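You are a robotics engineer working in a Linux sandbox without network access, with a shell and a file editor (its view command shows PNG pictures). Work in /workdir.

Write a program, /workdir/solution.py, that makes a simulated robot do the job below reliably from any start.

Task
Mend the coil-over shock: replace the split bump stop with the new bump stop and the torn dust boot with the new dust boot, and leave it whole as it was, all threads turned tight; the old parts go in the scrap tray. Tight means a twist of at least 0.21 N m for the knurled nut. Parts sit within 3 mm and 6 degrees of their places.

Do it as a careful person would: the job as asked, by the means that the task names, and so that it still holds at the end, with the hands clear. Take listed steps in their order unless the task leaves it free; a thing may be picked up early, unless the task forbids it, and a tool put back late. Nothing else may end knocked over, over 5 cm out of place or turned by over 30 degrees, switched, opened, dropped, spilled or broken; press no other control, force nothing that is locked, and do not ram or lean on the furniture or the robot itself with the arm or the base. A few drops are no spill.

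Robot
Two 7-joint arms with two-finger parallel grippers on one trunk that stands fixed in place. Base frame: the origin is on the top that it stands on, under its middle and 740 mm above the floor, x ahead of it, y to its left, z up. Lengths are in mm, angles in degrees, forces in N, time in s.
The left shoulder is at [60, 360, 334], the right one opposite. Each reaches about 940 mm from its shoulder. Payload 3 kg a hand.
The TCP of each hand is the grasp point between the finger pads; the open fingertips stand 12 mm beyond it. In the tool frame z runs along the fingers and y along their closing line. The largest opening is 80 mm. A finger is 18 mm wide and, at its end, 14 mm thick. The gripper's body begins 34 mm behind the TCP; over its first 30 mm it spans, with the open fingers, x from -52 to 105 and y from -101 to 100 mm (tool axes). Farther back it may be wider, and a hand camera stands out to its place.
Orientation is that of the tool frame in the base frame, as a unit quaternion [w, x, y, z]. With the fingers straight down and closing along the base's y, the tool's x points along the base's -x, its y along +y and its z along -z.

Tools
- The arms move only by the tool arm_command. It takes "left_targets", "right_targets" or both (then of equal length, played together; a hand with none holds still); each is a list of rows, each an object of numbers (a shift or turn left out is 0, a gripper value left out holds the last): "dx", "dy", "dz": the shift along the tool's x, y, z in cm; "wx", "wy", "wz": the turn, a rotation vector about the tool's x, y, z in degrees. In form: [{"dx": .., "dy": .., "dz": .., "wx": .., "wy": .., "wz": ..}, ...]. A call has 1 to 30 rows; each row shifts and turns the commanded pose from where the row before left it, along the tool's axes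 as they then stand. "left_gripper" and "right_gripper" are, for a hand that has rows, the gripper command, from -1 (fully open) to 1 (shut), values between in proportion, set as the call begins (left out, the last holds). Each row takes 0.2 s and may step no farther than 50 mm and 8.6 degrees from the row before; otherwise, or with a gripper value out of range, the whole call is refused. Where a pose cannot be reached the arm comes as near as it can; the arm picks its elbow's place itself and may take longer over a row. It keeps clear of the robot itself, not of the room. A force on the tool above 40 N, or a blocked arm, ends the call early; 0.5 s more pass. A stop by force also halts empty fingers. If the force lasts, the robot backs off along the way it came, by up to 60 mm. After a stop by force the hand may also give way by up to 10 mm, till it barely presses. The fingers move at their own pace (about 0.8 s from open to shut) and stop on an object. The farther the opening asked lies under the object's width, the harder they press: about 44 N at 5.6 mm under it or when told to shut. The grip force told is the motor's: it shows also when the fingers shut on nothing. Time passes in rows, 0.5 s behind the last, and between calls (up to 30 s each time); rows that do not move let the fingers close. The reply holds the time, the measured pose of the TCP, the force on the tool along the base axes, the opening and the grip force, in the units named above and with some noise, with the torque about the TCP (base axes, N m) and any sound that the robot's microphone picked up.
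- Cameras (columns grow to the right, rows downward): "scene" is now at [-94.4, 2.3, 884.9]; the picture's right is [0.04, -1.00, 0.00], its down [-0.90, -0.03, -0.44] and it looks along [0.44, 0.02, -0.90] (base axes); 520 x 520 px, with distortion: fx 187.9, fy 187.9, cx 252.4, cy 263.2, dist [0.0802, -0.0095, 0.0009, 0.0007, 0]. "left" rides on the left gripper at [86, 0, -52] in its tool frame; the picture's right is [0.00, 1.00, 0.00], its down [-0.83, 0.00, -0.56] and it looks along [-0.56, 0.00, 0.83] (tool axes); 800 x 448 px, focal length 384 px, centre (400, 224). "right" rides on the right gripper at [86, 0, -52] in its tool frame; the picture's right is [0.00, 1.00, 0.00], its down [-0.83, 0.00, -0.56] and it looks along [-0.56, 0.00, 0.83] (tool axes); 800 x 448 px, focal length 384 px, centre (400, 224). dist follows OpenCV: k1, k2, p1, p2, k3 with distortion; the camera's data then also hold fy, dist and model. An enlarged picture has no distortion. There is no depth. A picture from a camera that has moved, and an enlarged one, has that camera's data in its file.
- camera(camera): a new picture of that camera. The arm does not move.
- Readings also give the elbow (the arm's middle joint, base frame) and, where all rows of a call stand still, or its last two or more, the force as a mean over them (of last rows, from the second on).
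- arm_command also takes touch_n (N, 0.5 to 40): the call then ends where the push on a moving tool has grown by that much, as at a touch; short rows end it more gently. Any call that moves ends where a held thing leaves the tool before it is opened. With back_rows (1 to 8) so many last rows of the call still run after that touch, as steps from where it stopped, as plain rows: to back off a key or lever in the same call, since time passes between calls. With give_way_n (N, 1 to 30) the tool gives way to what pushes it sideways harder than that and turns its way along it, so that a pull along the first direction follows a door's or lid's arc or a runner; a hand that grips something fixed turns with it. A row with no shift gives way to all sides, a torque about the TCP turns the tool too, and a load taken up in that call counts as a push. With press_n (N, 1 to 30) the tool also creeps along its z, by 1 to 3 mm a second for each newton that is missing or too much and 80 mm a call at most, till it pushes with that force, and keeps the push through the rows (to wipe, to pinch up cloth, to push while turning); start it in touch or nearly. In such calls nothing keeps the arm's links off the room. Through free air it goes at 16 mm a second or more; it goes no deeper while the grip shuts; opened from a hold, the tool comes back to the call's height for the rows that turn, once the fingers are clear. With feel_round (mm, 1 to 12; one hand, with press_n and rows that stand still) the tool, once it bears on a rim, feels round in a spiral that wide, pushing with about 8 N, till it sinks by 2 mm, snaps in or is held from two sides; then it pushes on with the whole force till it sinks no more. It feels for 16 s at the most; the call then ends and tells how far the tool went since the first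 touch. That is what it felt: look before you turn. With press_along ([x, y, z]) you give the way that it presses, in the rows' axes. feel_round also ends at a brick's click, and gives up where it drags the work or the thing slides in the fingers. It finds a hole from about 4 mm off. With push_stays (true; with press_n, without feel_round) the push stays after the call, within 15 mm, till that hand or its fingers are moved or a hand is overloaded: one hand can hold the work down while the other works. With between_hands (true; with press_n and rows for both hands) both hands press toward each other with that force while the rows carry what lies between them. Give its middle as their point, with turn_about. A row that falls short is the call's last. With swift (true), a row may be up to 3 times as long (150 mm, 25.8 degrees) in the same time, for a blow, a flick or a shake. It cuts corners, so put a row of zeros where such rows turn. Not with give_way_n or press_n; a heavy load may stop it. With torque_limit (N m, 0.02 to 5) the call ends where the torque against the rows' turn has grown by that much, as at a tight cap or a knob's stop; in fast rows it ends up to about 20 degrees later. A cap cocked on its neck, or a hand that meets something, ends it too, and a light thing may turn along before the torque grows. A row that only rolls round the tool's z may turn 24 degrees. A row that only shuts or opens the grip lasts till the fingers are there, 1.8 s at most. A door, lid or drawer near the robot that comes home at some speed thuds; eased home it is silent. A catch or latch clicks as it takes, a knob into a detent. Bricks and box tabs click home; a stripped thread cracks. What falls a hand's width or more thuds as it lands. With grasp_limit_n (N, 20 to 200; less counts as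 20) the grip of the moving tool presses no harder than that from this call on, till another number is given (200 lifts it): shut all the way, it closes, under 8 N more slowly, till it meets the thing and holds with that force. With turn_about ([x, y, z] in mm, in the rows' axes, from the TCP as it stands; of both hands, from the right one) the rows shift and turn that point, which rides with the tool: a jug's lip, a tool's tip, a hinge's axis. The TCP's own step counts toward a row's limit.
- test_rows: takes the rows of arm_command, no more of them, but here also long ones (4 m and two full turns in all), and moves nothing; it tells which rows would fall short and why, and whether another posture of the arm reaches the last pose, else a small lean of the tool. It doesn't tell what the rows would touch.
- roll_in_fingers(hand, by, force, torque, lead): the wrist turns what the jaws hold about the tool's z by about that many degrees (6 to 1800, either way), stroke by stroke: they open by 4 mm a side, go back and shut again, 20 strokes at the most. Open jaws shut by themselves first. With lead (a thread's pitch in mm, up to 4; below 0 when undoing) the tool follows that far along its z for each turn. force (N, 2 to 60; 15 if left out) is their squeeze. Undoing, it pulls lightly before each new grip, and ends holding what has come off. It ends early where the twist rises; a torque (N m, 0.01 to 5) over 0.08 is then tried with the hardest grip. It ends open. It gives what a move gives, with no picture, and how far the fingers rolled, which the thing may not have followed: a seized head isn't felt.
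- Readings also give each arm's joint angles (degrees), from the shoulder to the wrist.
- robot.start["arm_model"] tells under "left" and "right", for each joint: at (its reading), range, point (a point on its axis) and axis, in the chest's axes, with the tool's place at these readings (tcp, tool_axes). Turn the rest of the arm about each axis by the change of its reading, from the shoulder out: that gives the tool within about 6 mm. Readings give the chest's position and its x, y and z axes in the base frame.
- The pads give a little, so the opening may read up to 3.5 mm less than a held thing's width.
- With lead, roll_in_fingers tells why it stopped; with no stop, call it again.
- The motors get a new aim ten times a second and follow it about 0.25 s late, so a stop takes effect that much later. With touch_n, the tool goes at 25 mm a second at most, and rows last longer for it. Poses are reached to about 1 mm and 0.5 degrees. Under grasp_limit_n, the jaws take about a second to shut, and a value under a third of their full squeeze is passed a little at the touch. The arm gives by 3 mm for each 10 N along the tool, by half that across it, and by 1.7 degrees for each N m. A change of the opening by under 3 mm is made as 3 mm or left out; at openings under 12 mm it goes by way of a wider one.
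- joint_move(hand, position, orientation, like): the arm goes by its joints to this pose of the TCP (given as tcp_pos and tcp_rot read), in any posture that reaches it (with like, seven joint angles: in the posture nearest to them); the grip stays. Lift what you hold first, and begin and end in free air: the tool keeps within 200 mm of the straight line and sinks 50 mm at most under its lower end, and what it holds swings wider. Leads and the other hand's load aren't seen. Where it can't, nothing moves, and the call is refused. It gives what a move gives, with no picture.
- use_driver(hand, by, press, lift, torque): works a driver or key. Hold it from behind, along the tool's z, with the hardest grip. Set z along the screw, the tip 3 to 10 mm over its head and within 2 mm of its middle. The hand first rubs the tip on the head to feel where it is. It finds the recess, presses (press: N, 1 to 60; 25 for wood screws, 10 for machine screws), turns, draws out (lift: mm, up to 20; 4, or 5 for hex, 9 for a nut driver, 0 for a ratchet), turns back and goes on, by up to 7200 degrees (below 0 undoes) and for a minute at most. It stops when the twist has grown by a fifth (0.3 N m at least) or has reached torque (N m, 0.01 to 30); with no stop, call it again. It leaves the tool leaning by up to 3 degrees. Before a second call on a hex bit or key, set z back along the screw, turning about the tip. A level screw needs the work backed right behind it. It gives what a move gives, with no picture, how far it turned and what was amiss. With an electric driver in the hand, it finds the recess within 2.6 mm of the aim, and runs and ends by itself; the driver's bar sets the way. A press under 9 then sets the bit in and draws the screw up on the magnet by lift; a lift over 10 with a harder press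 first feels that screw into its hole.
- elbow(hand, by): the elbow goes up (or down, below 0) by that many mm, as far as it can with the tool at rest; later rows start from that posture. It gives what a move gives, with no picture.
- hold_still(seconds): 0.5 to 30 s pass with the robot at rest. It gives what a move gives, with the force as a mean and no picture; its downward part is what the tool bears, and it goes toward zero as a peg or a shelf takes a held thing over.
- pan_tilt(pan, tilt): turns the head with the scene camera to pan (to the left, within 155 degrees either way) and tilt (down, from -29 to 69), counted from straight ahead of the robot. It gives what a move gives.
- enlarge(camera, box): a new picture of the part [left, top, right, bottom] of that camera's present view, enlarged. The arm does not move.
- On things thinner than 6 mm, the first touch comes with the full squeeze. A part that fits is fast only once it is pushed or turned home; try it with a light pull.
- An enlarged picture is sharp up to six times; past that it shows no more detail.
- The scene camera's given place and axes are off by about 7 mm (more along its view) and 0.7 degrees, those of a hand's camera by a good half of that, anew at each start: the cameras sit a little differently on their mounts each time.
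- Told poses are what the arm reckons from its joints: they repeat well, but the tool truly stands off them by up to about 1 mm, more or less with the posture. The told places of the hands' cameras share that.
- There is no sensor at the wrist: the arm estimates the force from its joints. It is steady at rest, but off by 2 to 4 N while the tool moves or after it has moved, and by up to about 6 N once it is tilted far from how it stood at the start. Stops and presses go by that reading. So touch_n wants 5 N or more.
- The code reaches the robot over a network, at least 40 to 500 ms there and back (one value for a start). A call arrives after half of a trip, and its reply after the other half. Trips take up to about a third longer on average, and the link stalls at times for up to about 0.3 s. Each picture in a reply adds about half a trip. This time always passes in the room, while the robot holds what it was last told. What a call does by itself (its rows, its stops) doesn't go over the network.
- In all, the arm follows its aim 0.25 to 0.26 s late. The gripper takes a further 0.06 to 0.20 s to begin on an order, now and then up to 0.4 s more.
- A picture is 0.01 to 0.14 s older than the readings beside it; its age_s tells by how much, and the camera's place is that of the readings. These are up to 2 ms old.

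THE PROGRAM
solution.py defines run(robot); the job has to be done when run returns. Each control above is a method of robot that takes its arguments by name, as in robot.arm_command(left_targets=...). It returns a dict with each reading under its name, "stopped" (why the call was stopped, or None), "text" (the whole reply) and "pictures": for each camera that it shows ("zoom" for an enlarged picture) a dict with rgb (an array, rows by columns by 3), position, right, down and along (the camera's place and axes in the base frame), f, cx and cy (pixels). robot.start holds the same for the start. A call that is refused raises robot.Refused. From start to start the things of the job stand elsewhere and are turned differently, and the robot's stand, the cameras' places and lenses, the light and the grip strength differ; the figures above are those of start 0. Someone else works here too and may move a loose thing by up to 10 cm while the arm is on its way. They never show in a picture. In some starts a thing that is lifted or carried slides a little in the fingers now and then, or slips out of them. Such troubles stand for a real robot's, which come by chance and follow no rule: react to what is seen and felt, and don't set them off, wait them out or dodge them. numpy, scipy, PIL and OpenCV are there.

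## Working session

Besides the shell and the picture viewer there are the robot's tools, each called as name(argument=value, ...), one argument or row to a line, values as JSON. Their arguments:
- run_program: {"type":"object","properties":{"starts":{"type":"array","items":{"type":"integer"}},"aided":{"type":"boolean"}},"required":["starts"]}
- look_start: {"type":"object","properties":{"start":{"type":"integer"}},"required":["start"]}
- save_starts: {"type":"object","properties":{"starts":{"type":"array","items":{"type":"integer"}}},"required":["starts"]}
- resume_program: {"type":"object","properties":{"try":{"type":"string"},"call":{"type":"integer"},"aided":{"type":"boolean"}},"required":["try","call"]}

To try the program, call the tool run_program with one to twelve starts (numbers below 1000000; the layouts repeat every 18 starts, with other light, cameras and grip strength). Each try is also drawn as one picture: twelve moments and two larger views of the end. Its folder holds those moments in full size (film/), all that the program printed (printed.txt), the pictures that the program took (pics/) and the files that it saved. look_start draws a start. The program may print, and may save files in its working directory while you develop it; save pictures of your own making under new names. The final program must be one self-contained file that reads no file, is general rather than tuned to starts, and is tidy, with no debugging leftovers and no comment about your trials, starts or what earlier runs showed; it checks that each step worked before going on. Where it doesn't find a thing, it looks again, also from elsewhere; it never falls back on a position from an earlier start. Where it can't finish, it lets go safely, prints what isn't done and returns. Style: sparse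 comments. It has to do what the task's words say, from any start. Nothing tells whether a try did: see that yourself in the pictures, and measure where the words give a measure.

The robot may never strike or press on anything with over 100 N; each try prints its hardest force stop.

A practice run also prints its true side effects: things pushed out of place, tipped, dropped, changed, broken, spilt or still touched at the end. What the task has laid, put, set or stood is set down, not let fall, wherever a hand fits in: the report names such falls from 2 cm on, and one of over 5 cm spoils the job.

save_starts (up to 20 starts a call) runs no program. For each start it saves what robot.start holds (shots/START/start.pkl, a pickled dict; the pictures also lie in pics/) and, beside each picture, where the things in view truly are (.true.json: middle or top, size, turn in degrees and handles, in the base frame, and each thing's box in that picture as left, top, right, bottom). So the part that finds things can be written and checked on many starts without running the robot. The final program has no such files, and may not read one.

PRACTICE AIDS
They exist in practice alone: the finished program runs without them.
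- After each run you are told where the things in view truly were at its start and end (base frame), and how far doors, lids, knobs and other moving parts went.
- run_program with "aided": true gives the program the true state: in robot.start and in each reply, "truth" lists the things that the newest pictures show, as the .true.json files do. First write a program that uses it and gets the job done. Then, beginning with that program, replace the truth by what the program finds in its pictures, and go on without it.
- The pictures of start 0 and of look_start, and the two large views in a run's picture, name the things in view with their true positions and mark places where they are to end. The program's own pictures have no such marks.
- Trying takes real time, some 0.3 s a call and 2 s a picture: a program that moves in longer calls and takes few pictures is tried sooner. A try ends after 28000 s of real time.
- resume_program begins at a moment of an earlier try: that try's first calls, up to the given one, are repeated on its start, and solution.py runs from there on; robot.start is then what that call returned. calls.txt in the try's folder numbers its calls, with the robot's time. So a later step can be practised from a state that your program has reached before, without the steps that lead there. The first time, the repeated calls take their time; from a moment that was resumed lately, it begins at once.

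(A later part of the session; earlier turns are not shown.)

```bash
cd /workdir && sed -n 420,860p solution.py
```

```text
        return np.vstack(points), np.vstack(tangents)


class Coil:
    """A right-handed wire helix, given by its height after so many turns."""
    yaws, spin = range(0, 360, 30), 20

    def __init__(self, radius, wire, turns, heights):
        self.radius, self.wire, self.turns, self.heights = radius, wire, turns, heights
        self.corners = np.array([[radius + wire, heights[0] - wire], [radius + wire, heights[-1] + wire]])

    def contains(self, points):
        turns = bearing(points)[..., None] / 360 % 1 + np.arange(self.turns[-1])
        rise = np.abs(points[..., 2:] - np.interp(turns, self.turns, self.heights, right=-99)).min(-1)
        return np.hypot(length(points[..., :2]) - self.radius, rise) < self.wire - 0.4

    def likenesses(self, pose):
        pitch = (self.heights[2] - self.heights[1]) / (self.turns[2] - self.turns[1])
        angles = range(-200, 201, 40) if pose.tilt > 20 else ()
        return [pose.moved(pose.axis * pitch * angle / 360, turn(pose.axis * angle), pose.foot) for angle in angles if angle]

    def edges(self, eye):
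        turns = np.arange(0, self.turns[-1], 0.025)
        out, _ = circle(2 * np.pi * turns)
        middle = self.radius * out + np.outer(np.interp(turns, self.turns, self.heights), UP)
        tangents = np.gradient(middle, axis=0)
        side = np.cross(tangents, middle - eye)
        side *= self.wire / length(side)[:, None]
        return np.vstack([middle + side, middle - side]), np.vstack([tangents, tangents])


class Frame:
    """Straight edges round closed outlines, with a solid box under them."""

    def __init__(self, *outlines, spacing=4, box=(0, 0, 0)):
        self.box = np.array(box) - 0.5
        points, tangents = [], []
        for outline in map(np.array, outlines):
            for start, end in zip(outline, np.roll(outline, -1, 0)):
                count = max(1, int(length(end - start) / spacing))
                points.append(start + np.outer((np.arange(count) + 0.5) / count, end - start))
                tangents.append(np.tile(end - start, (count, 1)))
        self.points, self.tangents = np.vstack(points), np.vstack(tangents)

    def contains(self, points):
        return (np.abs(points) < self.box).all(-1)

    def edges(self, eye):
        return self.points, self.tangents


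class Group:
    """Shapes on one axis, each at its height."""

    def __init__(self, *members, filling):
        self.members, self.filling = members, filling

    def contains(self, points):
        return np.any([shape.contains(points - z * UP) for shape, z in self.members + ((self.filling, 0),)], 0)

    def edges(self, eye):
        found = [(shape.edges(eye - z * UP), z) for shape, z in self.members]
        return np.vstack([points + z * UP for (points, _), z in found]), np.vstack([tangents for (_, tangents), _ in found])


@dataclass(frozen=True)
class Part:
    """A part of the shock. Seat is where its foot sits on the shock; other heights count from its foot.

    It is gripped at grip with that lean when it stands, and at waist when it does not.
    Let go at a tilt under tipping, it settles upright.
    """
    name: str
    shape: object
    tint: tuple
    height: float
    radius: float
    seat: float
    grip: float
    waist: float
    width: float
    lean: float
    force: float
    tipping: float
    soft: bool = False

    @property
    def size(self):
        return max(self.height, 2 * self.radius)

    @property
    def opening(self):
        return min(80, self.width + 22)

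    @property
    def tight_opening(self):
        return self.width + 11

    @property
    def least_width(self):
        return self.width * (0.6 if self.soft else 0.68)

    def skin(self, pose):
        return pose.outward(np.vstack([ring(r, z, 24) for r, z in self.shape.corners]))

    def middle(self, pose):
        return pose.point(self.height / 2)

    def top(self, pose):
        return self.skin(pose)[:, 2].max()

    def upright_lean(self, axis):
        """The lean that stands it up, given its axis in the tool frame. The spring stands on either end."""
        ends = 2 if self is SPRING else 1
        return 13 + wrap(ends * (np.degrees(np.arctan2(axis[..., 0], -axis[..., 2])) - 13)) / ends

    def block(self, pose):
        half = self.height / 2 * length(pose.axis[:2]), 0
        return Block(self.middle(pose), self.top(pose), half, self.radius, bearing(pose.axis))

    def resting(self, xy, frame, floor):
        """The pose in which it touches the floor with its middle over xy."""
        pose = Pose(at(xy, 0) - frame[:, 2] * self.height / 2, frame)
        return pose.moved(UP * (floor - self.skin(pose)[:, 2].min()))


# Tints are bounds on red/green, green/blue and brightness, against the grey of the bench.
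ANY = 0, 99
RED = (1.45, 99), (0.7, 1.2), ANY
BLUE = ANY, (0, 0.72), ANY
PALE = (0.85, 1.15), (0.85, 1.15), (0.6, 99)

NUT = Part("knurled nut", Lathe((5.2, 0), (10.3, 0.6), (10.3, 5), (14.75, 5.8), (14.75, 15.1), (13.65, 16),
                                (6.25, 16), (5.15, 15)),
           tint=((0.85, 1.2), (0.8, 1.05), (0, 0.85)),
           height=16, radius=15, seat=180, grip=13.5, waist=10.5, width=30, lean=0, force=25, tipping=50)
CAP = Part("spring top cap", Lathe((5.3, 0), (22.5, 0.5), (22.5, 5), (29, 6), (29, 12), (28, 13), (18, 13.9),
                                   (18, 18), (13.5, 19), (14, 20.8), (5.3, 21)),
           tint=((0.85, 1.3), (0.8, 1.8), ANY),
           height=21, radius=29, seat=158, grip=18.5, waist=10, width=57.5, lean=0, force=30, tipping=74)
SPRING = Part("coil spring", Coil(26, 2.75, (0, 0.8, 5.7, 6.5), (3, 3.5, 94.5, 95)), tint=RED,
              height=98, radius=29, seat=65, grip=97, waist=86, width=58, lean=0, force=25, tipping=22)
OLD_BOOT = Part("torn dust boot", Lathe((0, 0), (19, 0), (29, 0), (29, 3), (22, 3), (22, 83.5), (20.7, 87), (7.8, 87), (0, 87)),
                tint=((0.9, 1.3), (0.9, 1.15), (0.2, 0.75)),
                height=87, radius=29, seat=62, grip=73, waist=70, width=44, lean=43, force=20, tipping=27, soft=True)
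OLD_STOP = Part("split bump stop", Lathe((7, 0), (14.5, 0), (16, 1.5), (16, 9), (13, 10.5), (15, 12.5), (15, 17),
                                         (11.6, 18.5), (12.9, 20.5), (12, 26), (6.5, 26)),
                tint=((1.15, 1.9), (1.15, 1.9), (0, 0.75)),
                height=26, radius=16, seat=112, grip=17, waist=11, width=32, lean=42, force=20, tipping=44, soft=True)
NEW_BOOT = replace(OLD_BOOT, name="new dust boot", tint=((0.85, 1.2), (0.8, 1.05), (0, 0.55)))
NEW_STOP = replace(OLD_STOP, name="new bump stop", tint=((1.0, 1.35), (1.55, 99), (0.3, 99)), grip=19)
OLD_PARTS = OLD_BOOT, OLD_STOP

ROD_TIP = 190
PITCH = 1.5
COLUMN = (33, 64), (17, 112), (6, ROD_TIP)  # radius and top of the spring seat, the damper and the rod
ROD = Lathe((0, 100), (6, 100), (6, 155), (5, 155), (5, ROD_TIP), (0, ROD_TIP))
BOLTS = rectangle(33, 48, 13)
PLATE = Frame(rectangle(45, 60, 0), rectangle(45, 60, 8), *(BOLTS[:, None] + ring(4.2, 0, 12)), box=(45, 60, 8))
WHOLE = Group((PLATE, 0), (CAP.shape, CAP.seat), (NUT.shape, NUT.seat),
              filling=Lathe((0, 8), (22, 8), (22, 50), (33, 50), (33, 66), (30, 66), (30, 160), (0, 160)))
TRAY = Frame(rectangle(87, 77, 35), rectangle(82, 72, 35), spacing=6)
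LEAFLET = Frame([(-96, -210, 0), (-96, 210, 0), (57, 210, 265), (57, -210, 265)], spacing=8)


class View:
    """A picture with its camera. The lens is the camera's offset from its told place, in its own axes."""
    EDGE = 0.02

    def __init__(self, picture, lens=np.zeros(6)):
        self.picture, self.rgb = picture, picture["rgb"].astype(np.float32)
        self.f, self.middle = picture["f"], np.array([picture["cx"], picture["cy"]])
        self.told = Pose(np.array(picture["position"]), np.c_[picture["right"], picture["down"], picture["along"]])
        self.correct(lens)
        self.open = np.ones(self.rgb.shape[:2], np.uint8)
        self.open[:3] = self.open[-3:] = self.open[:, :3] = self.open[:, -3:] = 0
        smooth = cv2.GaussianBlur(self.rgb, (0, 0), 0.9)
        level = 8 * (cv2.GaussianBlur(self.rgb.mean(2), (0, 0), 5)[..., None] + 25)
        across, down = cv2.Sobel(smooth, -1, 1, 0) / level, cv2.Sobel(smooth, -1, 0, 1) / level
        self.sharp = np.dstack([(across * across).mean(2), (across * down).mean(2), (down * down).mean(2)])
        soft = self.sharp / (self.sharp[..., :1] + self.sharp[..., 2:] + self.EDGE ** 2)
        self.soft = cv2.GaussianBlur(soft, (0, 0), 1.0)
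        self.busy = self.soft[..., 0] + self.soft[..., 2] > 0.6
        some = smooth[::4, ::4].reshape(-1, 3)
        pale = some[(some.max(1) < 1.35 * some.min(1)) & (some.min(1) > 70)]
        red, green, blue = np.moveaxis((smooth + 4) / (np.median(pale, 0) + 4 if len(pale) else 160), -1, 0)
        self.tones = np.dstack([red / green, green / blue, np.max([red, green, blue], 0)])

    def correct(self, lens):
        self.camera = Pose(self.told.outward(lens[:3]), self.told.frame @ turn(lens[3:]))

    def coarse(self, point, scale):
        """This view, shrunk till a pixel spans so many millimetres at a point."""
        factor = min(1, self.scale(point) / scale)
        rgb, shown = (cv2.resize(image, None, fx=factor, fy=factor, interpolation=cv2.INTER_AREA) for image in (self.rgb, self.open))
        cx, cy = (self.middle + 0.5) * factor - 0.5
        view = View({**self.picture, "rgb": rgb, "f": self.f * factor, "cx": cx, "cy": cy})
        view.camera, view.open = self.camera, view.open & shown
        return view

    def without(self, solids):
        """This view, blind to whatever these clouds of points cover."""
        view = copy(self)
        view.open = self.open.copy()
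        for points in solids:
            view.open[self.hull(points, 3)] = 0
        return view

    def tinted(self, tint):
        low, high = np.transpose(tint)
        return ((self.tones > low) & (self.tones < high)).all(2)

    def likely(self, mask, z, size, count):
        """The places on a level about which a mask is densest."""
        grid = np.stack(np.meshgrid(np.arange(-200, 900, 3.0), np.arange(-750, 750, 3.0), z), -1)[:, :, 0]
        density = self.sample((mask * self.open).astype(np.float32), self.project(grid))
        density = cv2.GaussianBlur(density, (0, 0), size / 8.5)
        places = []
        while len(places) < count and density.max() > 0.04:
            places.append(grid.reshape(-1, 3)[density.argmax()])
            density[length(grid - places[-1]) < size] = 0
        return places

    def project(self, points):
        local = (points - self.camera.foot) @ self.camera.frame
        return local[..., :2] / np.maximum(local[..., 2:], 1) * self.f + self.middle

    def on_level(self, pixels, z):
        flat = (np.asarray(pixels) - self.middle) / self.f
        rays = np.concatenate([flat, np.ones_like(flat[..., :1])], -1) @ self.camera.frame.T
        return self.camera.foot + rays * (z - self.camera.foot[2]) / np.minimum(rays[..., 2:], -0.02)

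    def scale(self, point):
        """Millimetres per pixel at a point."""
        return max((point - self.camera.foot) @ self.camera.axis, 30) / self.f

    def hull(self, points, grow=0):
        mask = np.zeros_like(self.open)
        ahead = points[self.camera.inward(points)[:, 2] > 10]
        if len(ahead):
            cv2.fillConvexPoly(mask, cv2.convexHull(self.project(ahead).round().astype(np.int32)), 1)
        return cv2.dilate(mask, np.ones((2 * grow + 1,) * 2)) > 0

    def sample(self, image, pixels):
        if not pixels.size:
            return np.zeros(pixels.shape[:-1] + image.shape[2:])
        grid = pixels.reshape(-1, pixels.shape[-2], 2).astype(np.float32)
        return cv2.remap(image, grid, None, cv2.INTER_LINEAR).reshape(pixels.shape[:-1] + image.shape[2:])

    def contrast(self, tensor, pixels, normals):
        """Squared contrast across the expected edges, less that along them."""
        xx, xy, yy = np.moveaxis(self.sample(tensor, pixels), -1, 0)
        x, y = np.moveaxis(normals, -1, 0)
        return np.maximum((xx - yy) * (x * x - y * y) + 4 * xy * x * y, 0)

    def outline(self, shape, pose, others=()):
        """The edge points of a shape that this view can show, and their normals in the picture."""
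        points, tangents = shape.edges(pose.inward(self.camera.foot))
        points, tangents = pose.outward(points), tangents @ pose.frame.T
        shown = self.sample(self.open, self.project(points)) > 0
        points, tangents = points[shown], tangents[shown]
        sight = self.camera.foot - points
        sight /= length(sight)[:, None]
        rays = points[:, None] + sight[:, None] * np.geomspace(1, 200, 64)[:, None]
        shown = length(np.cross(sight, tangents)) > 0.3 * length(tangents)
        for solid, place in [(shape, pose), *others]:
            shown &= ~solid.contains(place.inward(rays)).any(1)
        points, tangents = points[shown], tangents[shown]
        ahead = self.project(points + 0.01 * tangents) - self.project(points)
        return points, ahead[:, ::-1] * [1, -1] / length(ahead)[:, None]

    def match(self, points, normals, reach):
        """For each expected edge point, where the picture has that edge and how surely (0 to 1)."""
        steps = np.arange(-reach - 0.5, reach + 0.6, 0.5)
        pixels = self.project(points)
        power = self.contrast(self.sharp, pixels + steps[:, None, None] * normals, normals)
        power = cv2.GaussianBlur(power.astype(np.float32), (1, 3), 0)
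        before, here, after = power[:-2], power[1:-1], power[2:]
        sure = here / (here + self.EDGE ** 2) * (here >= before) * (here > after)
        best = (sure * np.exp(-(steps[1:-1, None] / reach) ** 2)).argmax(0), np.arange(len(points))
        bend = np.minimum(before[best] - 2 * here[best] + after[best], -1e-12)
        offset = steps[1:-1][best[0]] + np.clip(0.25 * (before[best] - after[best]) / bend, -0.25, 0.25)
        return pixels + offset[:, None] * normals, sure[best]

    def search(self, shape, poses, shifts, others=()):
        """The best of these poses under any of these shifts, with the share of its edges that show."""
        best = 0, poses[0]
        for pose in poses:
            points, normals = self.outline(shape, pose, others)
            if len(points) < 15:
                continue
            some = slice(None, None, len(points) // 200 + 1)
            scores = self.contrast(self.soft, self.project(points[some] + shifts[:, None]), normals[some]).mean(1)
            if scores.max() > best[0]:
                best = scores.max(), pose.moved(shifts[scores.argmax()])
        return best

    def fit(self, shape, pose, doubt, others=()):
        """Refines a pose, and rates how well its edges of all directions show.

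        Doubt tells how far it may shift along and turn about the base axes.
        """
        start, change, doubt = pose, np.zeros(6), np.array(doubt, float)
        about = pose.point(shape.corners[:, 1].mean()) if hasattr(shape, "corners") else pose.foot
        for reach in 5, 3, 2, 2:
            points, normals = self.outline(shape, pose, others)
            if len(points) < 15:
                return 0, pose
            targets, sure = self.match(points, normals, reach)
            local = pose.inward(points)

            def misses(change):
                pixels = self.project(start.moved(change[:3], turn(change[3:]), about).outward(local))
                return ((pixels - targets) * normals).sum(1)

            change = solve(misses, change, doubt, sure, reach / 3)
            pose = start.moved(change[:3], turn(change[3:]), about)
        shown = sure * np.exp(-(misses(change) / 1.2) ** 2)
        return np.sqrt(abs(np.linalg.det(normals.T * shown @ normals) / np.linalg.det(normals.T @ normals))), pose

    def spot(self, shape, places, yaws, reach):
        """The best fit of a large thing that stands on the bench near one of these places."""
        best = 0, None
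        for place in places:
            coarse = self.coarse(place, 2)
            poses = [Pose.upright(at(place, 0), yaw) for yaw in yaws]
            _, pose = coarse.search(shape, poses, lattice(1.7 * coarse.scale(place), *reach, 0))
            best = max(best, self.fit(shape, pose, (9, 9, 0.5, 0.1, 0.1, 4)), key=first)
        return best

    def shows(self, points):
        """The share of these points that lie in the open part of the picture."""
        return self.sample(self.open, self.project(points)).mean()

    def filled(self, part, pose):
        """How well a part's outline is filled with its tint, from 0 to 1."""
        inside = self.hull(part.skin(pose)) & (self.open > 0)
        return min(1, self.tinted(part.tint)[inside].mean() / 0.4) if inside.any() else 0

    def guesses(self, part, place, floor, tilted):
        """Poses of a part that shows at a place: tilted any way, or else standing on either end."""
        for tilt in range(18, 180, 18) if tilted else (0, 180):
            if tilt <= 90 or part is not SPRING:
                lean = turn([0, tilt, 0])
                middle = self.on_level(self.project(place), part.middle(part.resting(place, lean, floor))[2])
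                for yaw in np.linspace(0, 360, int(28 * abs(lean[0, 2])) + 1, endpoint=False):
                    for spin in part.shape.yaws[::3 if tilted else 1]:
                        yield part.resting(middle, turn(UP * yaw) @ lean @ turn(UP * spin), floor)

    def recognise(self, part, guesses):
        """The best fit of a loose part from these guesses, and how well its edges and its tint show."""
        place, tilted = part.middle(guesses[0]), 1 < guesses[0].tilt < 179
        coarse, fine = self.coarse(place, part.size / 65), self.coarse(place, part.size / 170)
        reach = 6 + 0.2 * part.size
        shifts = lattice(1.5 * coarse.scale(place), reach, reach, 0)
        doubt = (4, 4, 3, 10, 10, 10) if tilted else (4, 4, 0.3, 0.05, 0.05, part.shape.spin)
        fits = []
        for _, pose in sorted((coarse.search(part.shape, [pose], shifts) for pose in guesses), key=first)[-12:]:
            if tilted:
                nearby = [pose.moved(0, turn(tip), part.middle(pose)) for tip in lattice(6, 6, 6, 0) @ pose.frame.T]
                _, pose = coarse.search(part.shape, nearby, shifts[length(shifts) < reach / 3])
            score, pose = fine.fit(part.shape, coarse.fit(part.shape, pose, doubt)[1], doubt)
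            score *= self.filled(part, pose) * min(1, 2 * self.shows(part.skin(pose))) * (0.9 if tilted else 1)
            fits.append((score * np.sqrt(len(fine.outline(part.shape, pose)[0])), score, pose))
        return max(fits, key=first)[1:]


class Bench:
    """What is known of the things on the bench, and the looks that tell it."""

    def __init__(self, robot):
        self.robot = robot
        self.head, self.head_shift = View(robot.start["pictures"]["scene"]), np.zeros(3)
        self.shock = self.tray = self.leaflet = self.overview = None
        self.places, self.false_leads = {}, []

    def rod(self, height):
        return self.shock.foot + UP * height

    def height(self, part):
        """How high on the shock a part sits; 0 if it is elsewhere."""
        offset = self.places[part].foot - self.shock.foot if part in self.places else 0 * UP
        return offset[2] if length(offset[:2]) < 8 and offset[2] > 40 else 0

    def seated(self, part):
        return abs(self.height(part) - part.seat) < 3.5

    def in_tray(self, points):
        return (np.abs(self.tray.inward(points)[..., :2]) < (82, 72)).all(-1)

    def floor(self, point):
        on_plate = (np.abs(self.shock.inward(point)[:2]) < (45, 60)).all()
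        return 8 if on_plate else 4 if self.in_tray(point) else 0

    def bare(self, spots):
        """Which of these spots the overview showed as plain bench."""
        plain = (self.overview.tinted(PALE) & ~self.overview.busy).astype(np.float32)
        return self.overview.sample(plain, self.overview.project(spots[:, None] + lattice(12, 48, 48, 0))).mean(1) > 0.9

    def blocks(self, but=None, shock=True):
        if self.shock is None:
            return []
        blocks = [part.block(pose) for part, pose in self.places.items() if part is not but and (shock or not self.height(part))]
        if shock:
            blocks += [Block(self.shock.foot, top, radius=radius) for radius, top in COLUMN]
            blocks += [Block(bolt, 13, radius=4) for bolt in self.shock.outward(BOLTS)]
            blocks.append(Block(self.shock.foot, 6, (45, 60), yaw=self.shock.yaw))
        for x, y, half in (84.5, 0, (3, 77)), (-84.5, 0, (3, 77)), (0, 74.5, (87, 3)), (0, -74.5, (87, 3)):
            blocks.append(Block(self.tray.outward(at((x, y), 0)), 35, half, yaw=self.tray.yaw))
        return blocks + [Block(self.leaflet.foot, 268, (97, 210), 8, self.leaflet.yaw, 0.55)]

    def solids(self, but):
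        """Clouds of points that cover the known things."""
        column = [np.vstack([ring(radius, 8, 12), ring(radius, top, 12)]) + self.shock.foot for radius, top in COLUMN]
        others = [part.skin(pose) for part, pose in self.places.items() if part is not but]
        return column + others + [self.leaflet.outward(LEAFLET.points)]

    def head_view(self, points):
        """An enlarged picture from the head that takes in these points."""
        pixels = self.head.project(points)
        middle, half = (pixels.min(0) + pixels.max(0)) / 2, np.ptp(pixels, axis=0).max() / 2
        box = np.clip(np.r_[middle - half, middle + half], 0, len(self.head.rgb))
        view = View(self.robot.enlarge(camera="scene", box=box.astype(int).tolist())["pictures"]["zoom"])
        view.camera = view.camera.moved(self.head_shift)
        return view

    def hand_view(self, arm):
        view = View(self.robot.camera(camera=arm.side)["pictures"][arm.side], arm.lens)
        arm.follow(view.told)
        return view.without(arm.tcp + finger_points(arm.width) @ arm.tool.T)

    def survey(self):
        """Finds the shock, the tray and the leaflet."""
        for tilt in None, 66, 56:
            if tilt:
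                self.robot.pan_tilt(pan=0, tilt=tilt)
                self.head = View(self.robot.camera(camera="scene")["pictures"]["scene"])
            view = self.head_view(np.array([[x, y, z] for x, z in ((70, 0), (700, 270)) for y in (-600, 560)]))
            blue, red, printed = view.tinted(BLUE), view.tinted(RED), view.tinted(PALE) & view.busy
            shock = view.spot(WHOLE, view.likely(blue, 8, 90, 4), range(-90, 90, 6), (36, 36))
            tray = view.spot(TRAY, view.likely(red, 20, 150, 3), range(0, 180, 4), (45, 45))
```

```bash
cd /workdir && cp solution.py dev/final_040.py && cp -r src dev/src_040 && sed -n 860,1260p solution.py
```

```text
            tray = view.spot(TRAY, view.likely(red, 20, 150, 3), range(0, 180, 4), (45, 45))
            leaflet = view.spot(LEAFLET, view.likely(printed, 230, 300, 2), range(-30, 31, 2), (150, 130))
            if min(shock[0], tray[0], leaflet[0]) > 0.42:
                break
        for name, (score, _), least in ("shock", shock, 0.42), ("scrap tray", tray, 0.36), ("leaflet", leaflet, 0.2):
            if score < least:
                raise Retry("could not find the " + name)
        self.shock, self.tray, self.leaflet, self.overview = shock[1], tray[1], leaflet[1], view

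    def calibrate(self, arm, views):
        """Solves views of the whole shock for the hand camera's offset and the shock's place as this arm reckons it."""
        def shock(values):
            return self.shock.moved(values[6:9], turn(UP * values[9]), self.shock.foot)

        def matched(view, pose, reach):
            points, normals = view.outline(WHOLE, pose)
            return view, pose.inward(points), normals, *view.match(points, normals, reach)

        def misses(values):
            for view in views:
                view.correct(values[:6])
            return np.concatenate([((view.project(shock(values).outward(points)) - targets) * normals).sum(1)
                                   for view, points, normals, targets, _ in found])

        def solved(values, spreads):
            sure = np.concatenate([match[4] for match in found])
            for spread in spreads:
                values = solve(misses, values, np.r_[4, 4, 8, 0.6, 0.6, 0.6, 20, 20, 1, 3], sure, spread)
            return np.mean(sure * np.exp(-(misses(values) / 1.2) ** 2)), values

        values, found = np.zeros(10), []
        for view in views:
            _, pose = view.search(WHOLE, [shock(values)], lattice(0.9, 9, 9, 9) if found else lattice(1.5, 30, 30, 9))
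            found.append(matched(view, view.fit(WHOLE, pose, (4, 4, 4, 0.6, 0.6, 2))[1], 2))
            _, values = solved(values, (20, 4, 1))
        for reach in 3, 2:
            found = [matched(view, shock(values), reach) for view in views]
            score, values = solved(values, (0.7,))
        if score > 0.5:
            arm.lens, arm.shock = values[:6], shock(values)
            shift = at(arm.shock.foot - self.shock.foot, 0)
            self.shock, self.tray, self.leaflet = arm.shock, self.tray.moved(shift), self.leaflet.moved(shift)
            self.places = {part: pose.moved(shift) for part, pose in self.places.items()}
            self.head_shift, self.overview.camera = self.head_shift + shift, self.overview.camera.moved(shift)

    def see_tray(self, view, reach=20):
        yaws = self.tray.yaw + lattice(3, reach / 3)[:, 0]
        score, pose = view.without(self.solids(None)).spot(TRAY, [self.tray.foot], yaws, (reach, reach))
        if score > 0.4:
            self.tray = pose
        return score > 0.4

    def see_on_rod(self, view, part):
        """Looks for a part anywhere between its seat and the rod's tip."""
        best, hiding = (0, None), [(ROD, self.shock)]
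        heights = np.outer(np.arange(-2, ROD_TIP + 1 - part.seat, 0.6), UP)
        shifts = (lattice(0.6, 1.2, 1.2, 0)[:, None] + heights).reshape(-1, 3)
        for yaw in part.shape.yaws:
            _, pose = view.search(part.shape, [Pose.upright(self.rod(part.seat), yaw)], shifts, hiding)
            pose = Pose(at(self.shock.foot, pose.foot[2]), pose.frame)
            best = max(best, view.fit(part.shape, pose, (0.5, 0.5, 3, 0.5, 0.5, part.shape.spin), hiding), key=first)
        return self.keep(part, best[0] and best[0] * view.filled(part, best[1]), best[1], 0.29)

    def trials(self, views, part, thorough):
        """Views and guesses for a loose part: as it was last seen, then standing where its tint shows, then tilted."""
        known, leads = [self.places[part]] if part in self.places else [], []
        if known and known[0].tilt < 20:
            middle = part.middle(known[0])
            known = [part.resting(middle, turn(UP * known[0].yaw), self.floor(middle))]
        known += part.shape.likenesses(known[0]) if known else []
        for view in (view.without(self.solids(part)) for view in views):
            if known:
                yield view, known
            places = [place for place in view.likely(view.tinted(part.tint) & view.busy, part.height / 2, part.size, 10)
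                      if all(length(place - part.middle(pose)) < 140 for pose in known) and self.could_hold(place)]
            leads += [(view, place) for place in places[:3]]
        for tilted in (False, True)[:1 + thorough]:
            for view, place in leads:
                yield view, list(view.guesses(part, place, self.floor(place), tilted))

    def sight(self, views, part, thorough=True):
        best = 0, None
        for view, guesses in self.trials(views, part, thorough):
            best = max(best, view.recognise(part, guesses), key=first)
            if best[0] > 0.55:
                break
        return best

    def could_hold(self, place):
        offset = place - self.shock.foot
        return (offset[0] < 380 and abs(offset[1]) < 600 and place[0] > 20
                and all(block.distance(place) > 0 for block in ROBOT_BLOCKS)
                and sum(length(place - lead) < 30 for lead in self.false_leads) < 2)

    def keep(self, part, score, pose, least=0.4):
        if score > least:
            self.places[part] = pose
        return score > least

    def see_loose(self, view, part):
        return self.keep(part, *self.sight([view], part))

    def in_view(self, view, part):
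        return view.without(self.solids(part)).shows(part.skin(self.places[part])) > 0.6

    def refresh(self, view, but=None):
        """Follows the loose parts in a view, since someone may have moved them."""
        for part in list(self.places):
            if part is not but and not self.height(part) and self.in_view(view, part):
                self.keep(part, *self.sight([view], part, False), 0.5)

    def scan(self, parts):
        """Searches the bench for loose parts with the head camera, a piece at a time."""
        tiles = [rectangle(240, 250, 0) + (x, self.shock.foot[1] + y, 0) for x in (210, 510) for y in (-370, 0, 370)]
        views = [self.head_view(tile) for tile in tiles]
        for part in parts:
            self.keep(part, *self.sight(views, part))


class Option(NamedTuple):
    score: float
    room: float
    arm: Arm
    stance: np.ndarray
    opening: float

    def raised(self, z):
        return np.r_[self.stance[:2], z, self.stance[3:]]

    def watching(self, z):
        """Raised, at a lean that lets the camera see the place below."""
        return np.r_[self.stance[:2], z, self.stance[3], np.clip(self.stance[4], 0, 50)]


class Hands:
    """Moves one arm at a time among the things on the bench, and minds what it holds."""

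    def __init__(self, robot, bench):
        self.bench = bench
        self.arms = [Arm(robot, "left"), Arm(robot, "right")]
        self.held = self.hold = None
        self.turned = {}

    def points(self, opening):
        """The fingers and what they hold, in the tool frame."""
        return np.vstack([jaw_points(opening)] + ([self.held.skin(self.hold)] if self.held else []))

    def best(self, arm, wanted, opening, blocks, cost=0, enough=30, loaded=True):
        """The best of these stances: one with room round it that can be reached from above."""
        above = np.maximum(wanted, (-np.inf, -np.inf, 280, -np.inf, -np.inf))
        points = self.points(opening) if loaded else jaw_points(opening)
        room = np.minimum(clearance(arm, wanted, points, blocks), clearance(arm, above, points, []))
        for stance in arm.balked:
            alike = (np.abs(wanted - stance) < (40, 40, np.inf, 25, 20)).all(1)
            room[alike] = np.minimum(room[alike], 3) - 0.7
        swing = np.abs(wanted[:, 3] - arm.heading)
        merit = np.minimum(np.minimum(room, enough), 20 * room - 60)
        scores = merit - cost - swing / 60 - 2 * (swing > 4) - 5 * (arm is not self.arm)
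        i = np.argmax(scores)
        return Option(scores[i], room[i], arm, wanted[i], opening)

    def go(self, goal):
        """A move through free air."""
        for _ in range(4):
            stopped = self.arm.move(goal)
            if stopped and self.held:
                self.check_hold()
            if stopped and "left the tool" not in stopped:
                raise Retry("the hand met something")
            if not stopped and length(self.arm.tcp - goal[:3]) < 3:
                return
        self.arm.balked.append(np.r_[goal, self.arm.stance[len(goal):]])
        raise Retry("the hand fell short")

    def travel(self, goal):
        """Rises, crosses at the lowest height that is clear and comes down to a stance."""
        arm, points, blocks = self.arm, self.points(self.arm.width), self.bench.blocks()
        start = arm.stance
        if length(goal - start) < 1:
            return
        lowest = 125 + max(depth(points, lean) for lean in (start[4], goal[4]))
        away = bearing((start + goal)[:2] / 2 - arm.shoulder)
        turning = arm.shoulder + 430 * circle(np.radians(away))[0][:2]
        detour = [np.r_[turning, 0, away + end[3] - bearing(end[:2] - arm.shoulder), 0] for end in (start, goal)]
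        best = 0, None
        for via, height in [(via, height) for via in ([], detour) for height in np.arange(lowest, 450, 30)]:
            stops = [np.r_[stop[:2], max(stop[2], height), stop[3:]] for stop in (start, *via, goal)]
            path = np.vstack([arm.path(a, b, 25) for a, b in zip(stops, stops[1:])])
            room = clearance(arm, path, points, blocks)
            opening_up = np.argmin(np.r_[np.diff(room) > 0, False])
            best = max(best, (room[opening_up:].min(), stops), key=first)
            if best[0] > 20 or (best[0] > 10 and height > 419):
                break
        if best[1] is None:
            raise Retry("there is no clear way")
        for stop in best[1] + [goal]:
            if length(stop - arm.stance) > 1:
                self.go(stop)

    def lower(self, goal, slack):
        """Goes down by feel; tells whether the hand got within slack of the goal."""
        for _ in range(6):
            before = self.arm.tcp[2]
            self.arm.move(goal, pace=2, touch_n=7)
            if self.arm.tcp[2] - goal[2] < slack or before - self.arm.tcp[2] < 1.5:
                break
        return self.arm.tcp[2] - goal[2] < slack

    def lift(self, z):
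        for _ in range(4):
            if not self.arm.move(at(self.arm.aim, z), touch_n=12):
                return
            self.check_hold()
        raise Retry("it does not lift")

    def park(self):
        arm = self.arm
        spot = arm.shoulder + (490, arm.sign * 170)
        self.travel(np.r_[spot, 480, bearing(spot - arm.shoulder) - arm.sign * 45, 0])
        tcp, _, pivots, _ = arm.forward(arm.joints[None])
        housing = pivots[:, 0] + (0, -65 * arm.sign, 10)
        other = self.arms[arm is self.arms[0]]
        other.in_the_way = np.vstack([link_points(pivots)[0], (tcp + pivots[:, 6]) / 2, (pivots[:, 0] + pivots[:, 3]) / 2, housing])

    def use(self, arm):
        if arm is not self.arm:
            self.park()
            self.arm = arm
            self.bench.shock = arm.shock or self.bench.shock

    def look(self):
        view = self.bench.hand_view(self.arm)
        return view.without([self.held.skin(self.hold.moved(self.arm.tcp, self.arm.tool))]) if self.held else view

    def grasp(self, part):
        """The new boot has to stay round to go onto the shock, so it is only pinched where it stands."""
        arm = self.arm
        if part is NEW_BOOT and self.bench.places[part].tilt < 10:
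            arm.pinch(part.width - 4)
        else:
            arm.grip(0, grasp_limit_n=part.force)
        if not part.least_width < arm.width < part.width + 3:
            raise Retry("the fingers did not close on it")
        self.take(part)

    def take(self, part):
        hold = self.bench.places.pop(part).moved(-self.arm.tool.T @ self.arm.tcp, self.arm.tool.T)
        if attitude(0, part.upright_lean(hold.axis))[2] @ hold.axis < 0:
            hold = hold.flipped(part.height)
        middle, squared = part.middle(hold), turn(np.degrees(np.cross(hold.axis, hold.axis * (1, 0, 1))))
        self.held, self.hold = part, hold.moved((0, -middle[1], 0), squared, middle)
        self.turned[part] = self.turned.get(part, 0) - self.arm.heading
        self.check_hold(4)

    def check_hold(self, reach=8):
        """Looks how the held part sits in the fingers; raises Retry if it has gone."""
        arm, part = self.arm, self.held
        view = self.bench.hand_view(arm)
        squash = np.diag([1, min(1, (arm.width + 1) / part.width) if part.soft else 1, 1])
        for wider, swing in (1, 0), (2, 24), (2, 96):
            guess = Pose(self.hold.foot, squash @ self.hold.frame).moved(arm.tcp, arm.tool)
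            pivots = [guess.moved(0, turn(arm.tool[:, 1] * angle), arm.tcp) for angle in range(-swing, swing + 1, 8)]
            _, pose = view.search(part.shape, pivots, lattice(0.6 * wider, reach * wider, 1.2, reach * wider) @ arm.tool.T)
            score, pose = view.fit(part.shape, pose, (3, 3, 3, 1.5, 1.5, min(part.shape.spin, 1)))
            if score * view.filled(part, pose) > 0.3 and arm.width > part.least_width:
                hold = pose.moved(-arm.tool.T @ arm.tcp, arm.tool.T)
                self.hold = Pose(hold.foot, np.linalg.inv(squash) @ hold.frame)
                return
        if arm.width < part.least_width or (part is NEW_BOOT and view.filled(part, guess) < 0.5):
            self.held = None
            raise Retry("it slipped out of the fingers")

    def upright_lean(self):
        return self.held.upright_lean(self.hold.axis)

    def holds_well(self):
        """Whether the held part can go onto the shock in this grip."""
        part, height = self.held, self.hold.inward(np.zeros(3))[2]
        centred = part is not NUT or abs(part.middle(self.hold)[0]) < 1.6
        in_shape = self.arm.width > part.width - 7
        return abs(self.upright_lean() - part.lean) < 5 and -5 < height - part.grip < 9 and centred and in_shape

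    def landing_height(self, lean):
        """How high over a floor the TCP is when the held part, or else the hand, comes down on it."""
        return max(depth(self.held.skin(self.hold), lean), depth(finger_points(80), lean) + 2, depth(PALM, lean) + 6)

    def release(self, opening):
        self.bench.places[self.held] = self.hold.moved(self.arm.tcp, self.arm.tool)
        self.turned[self.held] += self.arm.heading
        self.held = None
        self.arm.grip(opening)

    def back_off(self):
        if not self.held:
            self.arm.grip(min(80, max(self.arm.width, 40) + 12))
        self.arm.move(at(self.arm.aim, max(self.arm.aim[2], ROD_TIP + 25 + depth(self.points(80), self.arm.lean))), touch_n=15)


class Job:
    def __init__(self, robot):
        self.bench = Bench(robot)
        self.hands = Hands(robot, self.bench)
        self.tight, self.laid, self.attempts = False, set(), 0
        self.steps = [
            ("find the shock and the new parts", self.prepare),
            *self.errands("take off the {}", (NUT, CAP, SPRING), self.set_aside, self.stands_aside),
            *self.errands("put the {} in the scrap tray", OLD_PARTS, self.scrap, self.scrapped),
            *self.errands("fit the {}", (NEW_STOP, NEW_BOOT, SPRING, CAP), self.put_on, self.bench.seated),
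            *self.errands("screw the {} tight", [NUT], self.screw_on, lambda _: self.tight),
            ("look into the scrap tray", self.review_tray),
            *self.errands("check that the {} is in the scrap tray", OLD_PARTS, self.scrap, self.scrapped),
            ("draw the hands back", self.hands.park),
        ]

    @property
    def arm(self):
        return self.hands.arm

    @property
    def tray_arm(self):
        """The arm that is neither cramped nor stretched over the scrap tray."""
        return min(self.hands.arms, key=lambda arm: abs(length(self.bench.tray.foot[:2] - arm.shoulder) - 480))

    def errands(self, title, parts, deliver, done):
        return [(title.format(part.name), partial(self.bring, part, deliver, done)) for part in parts]

    def carry_out(self):
        while self.steps:
            title, step = self.steps[0]
            try:
                step()
                self.steps, self.attempts = self.steps[1:], 0
            except Retry as trouble:
                print(f"Trying again to {title}: {trouble}")
                self.count_attempt()
                self.hands.back_off()

    def count_attempt(self):
        self.attempts += 1
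        if self.attempts > 20:
            raise Halt(f"too many attempts to {self.steps[0][0]}")

    def prepare(self):
        hands, bench = self.hands, self.bench
        for arm in hands.arms:
            hands.use(arm)
        hands.park()
        bench.survey()
        bench.places = {part: Pose.upright(bench.rod(part.seat)) for part in (OLD_STOP, OLD_BOOT, SPRING, CAP, NUT)}
        for arm in reversed(hands.arms):
            self.calibrate(arm)
        hands.park()
        bench.scan([NEW_BOOT, NEW_STOP])
        for part in NEW_BOOT, NEW_STOP:
            self.sweep(part)

    def calibrate(self, arm):
        hands, bench = self.hands, self.bench
        hands.use(arm)
        arm.grip(80)
        for offset in 0, 35:
            views, headings = [], arm.headings(bench.shock.foot)
            for swing, lean, tcp in ((220, 40, (10, 110, 310)), (250, 0, (0, 0, 235)), (140, 0, (0, 0, 235)),
                                     (30, 0, (0, 0, 235)), (100, 40, (-45, -70, 270))):
                wanted = stances(bench.rod(0) + turn(np.outer(headings, UP)) @ tcp, headings, lean)
                cost = np.abs(np.abs(headings - headings[0]) - swing - offset) / 8
                hands.travel(hands.best(arm, wanted, 80, bench.blocks(), cost).stance)
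                views.append(hands.look())
            bench.calibrate(arm, views)
            if arm.shock:
                return
        raise Halt(f"the {arm.side} hand's camera does not make out the shock")

    def bring(self, part, deliver, done):
        """Fetches and delivers a part till it is seen to be where it belongs."""
        try:
            while True:
                if not self.hands.held:
                    if part not in self.bench.places:
                        self.find(part)
                    if done(part):
                        return
                    self.laid.discard(part)
                    self.take_off(part) if self.bench.height(part) else self.pick_up(part)
                deliver(part)
                self.count_attempt()
        except Retry:
            self.bench.places.pop(part, None)
            raise

    def review_tray(self):
        bench = self.bench
        self.hands.park()
        bench.see_tray(bench.head_view(bench.tray.foot + rectangle(240, 240, 0)), 110)
        bench.scan([part for part in OLD_PARTS if part in self.laid])

    def let_go(self):
        for _ in range(3):
            try:
                self.hands.back_off()
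```

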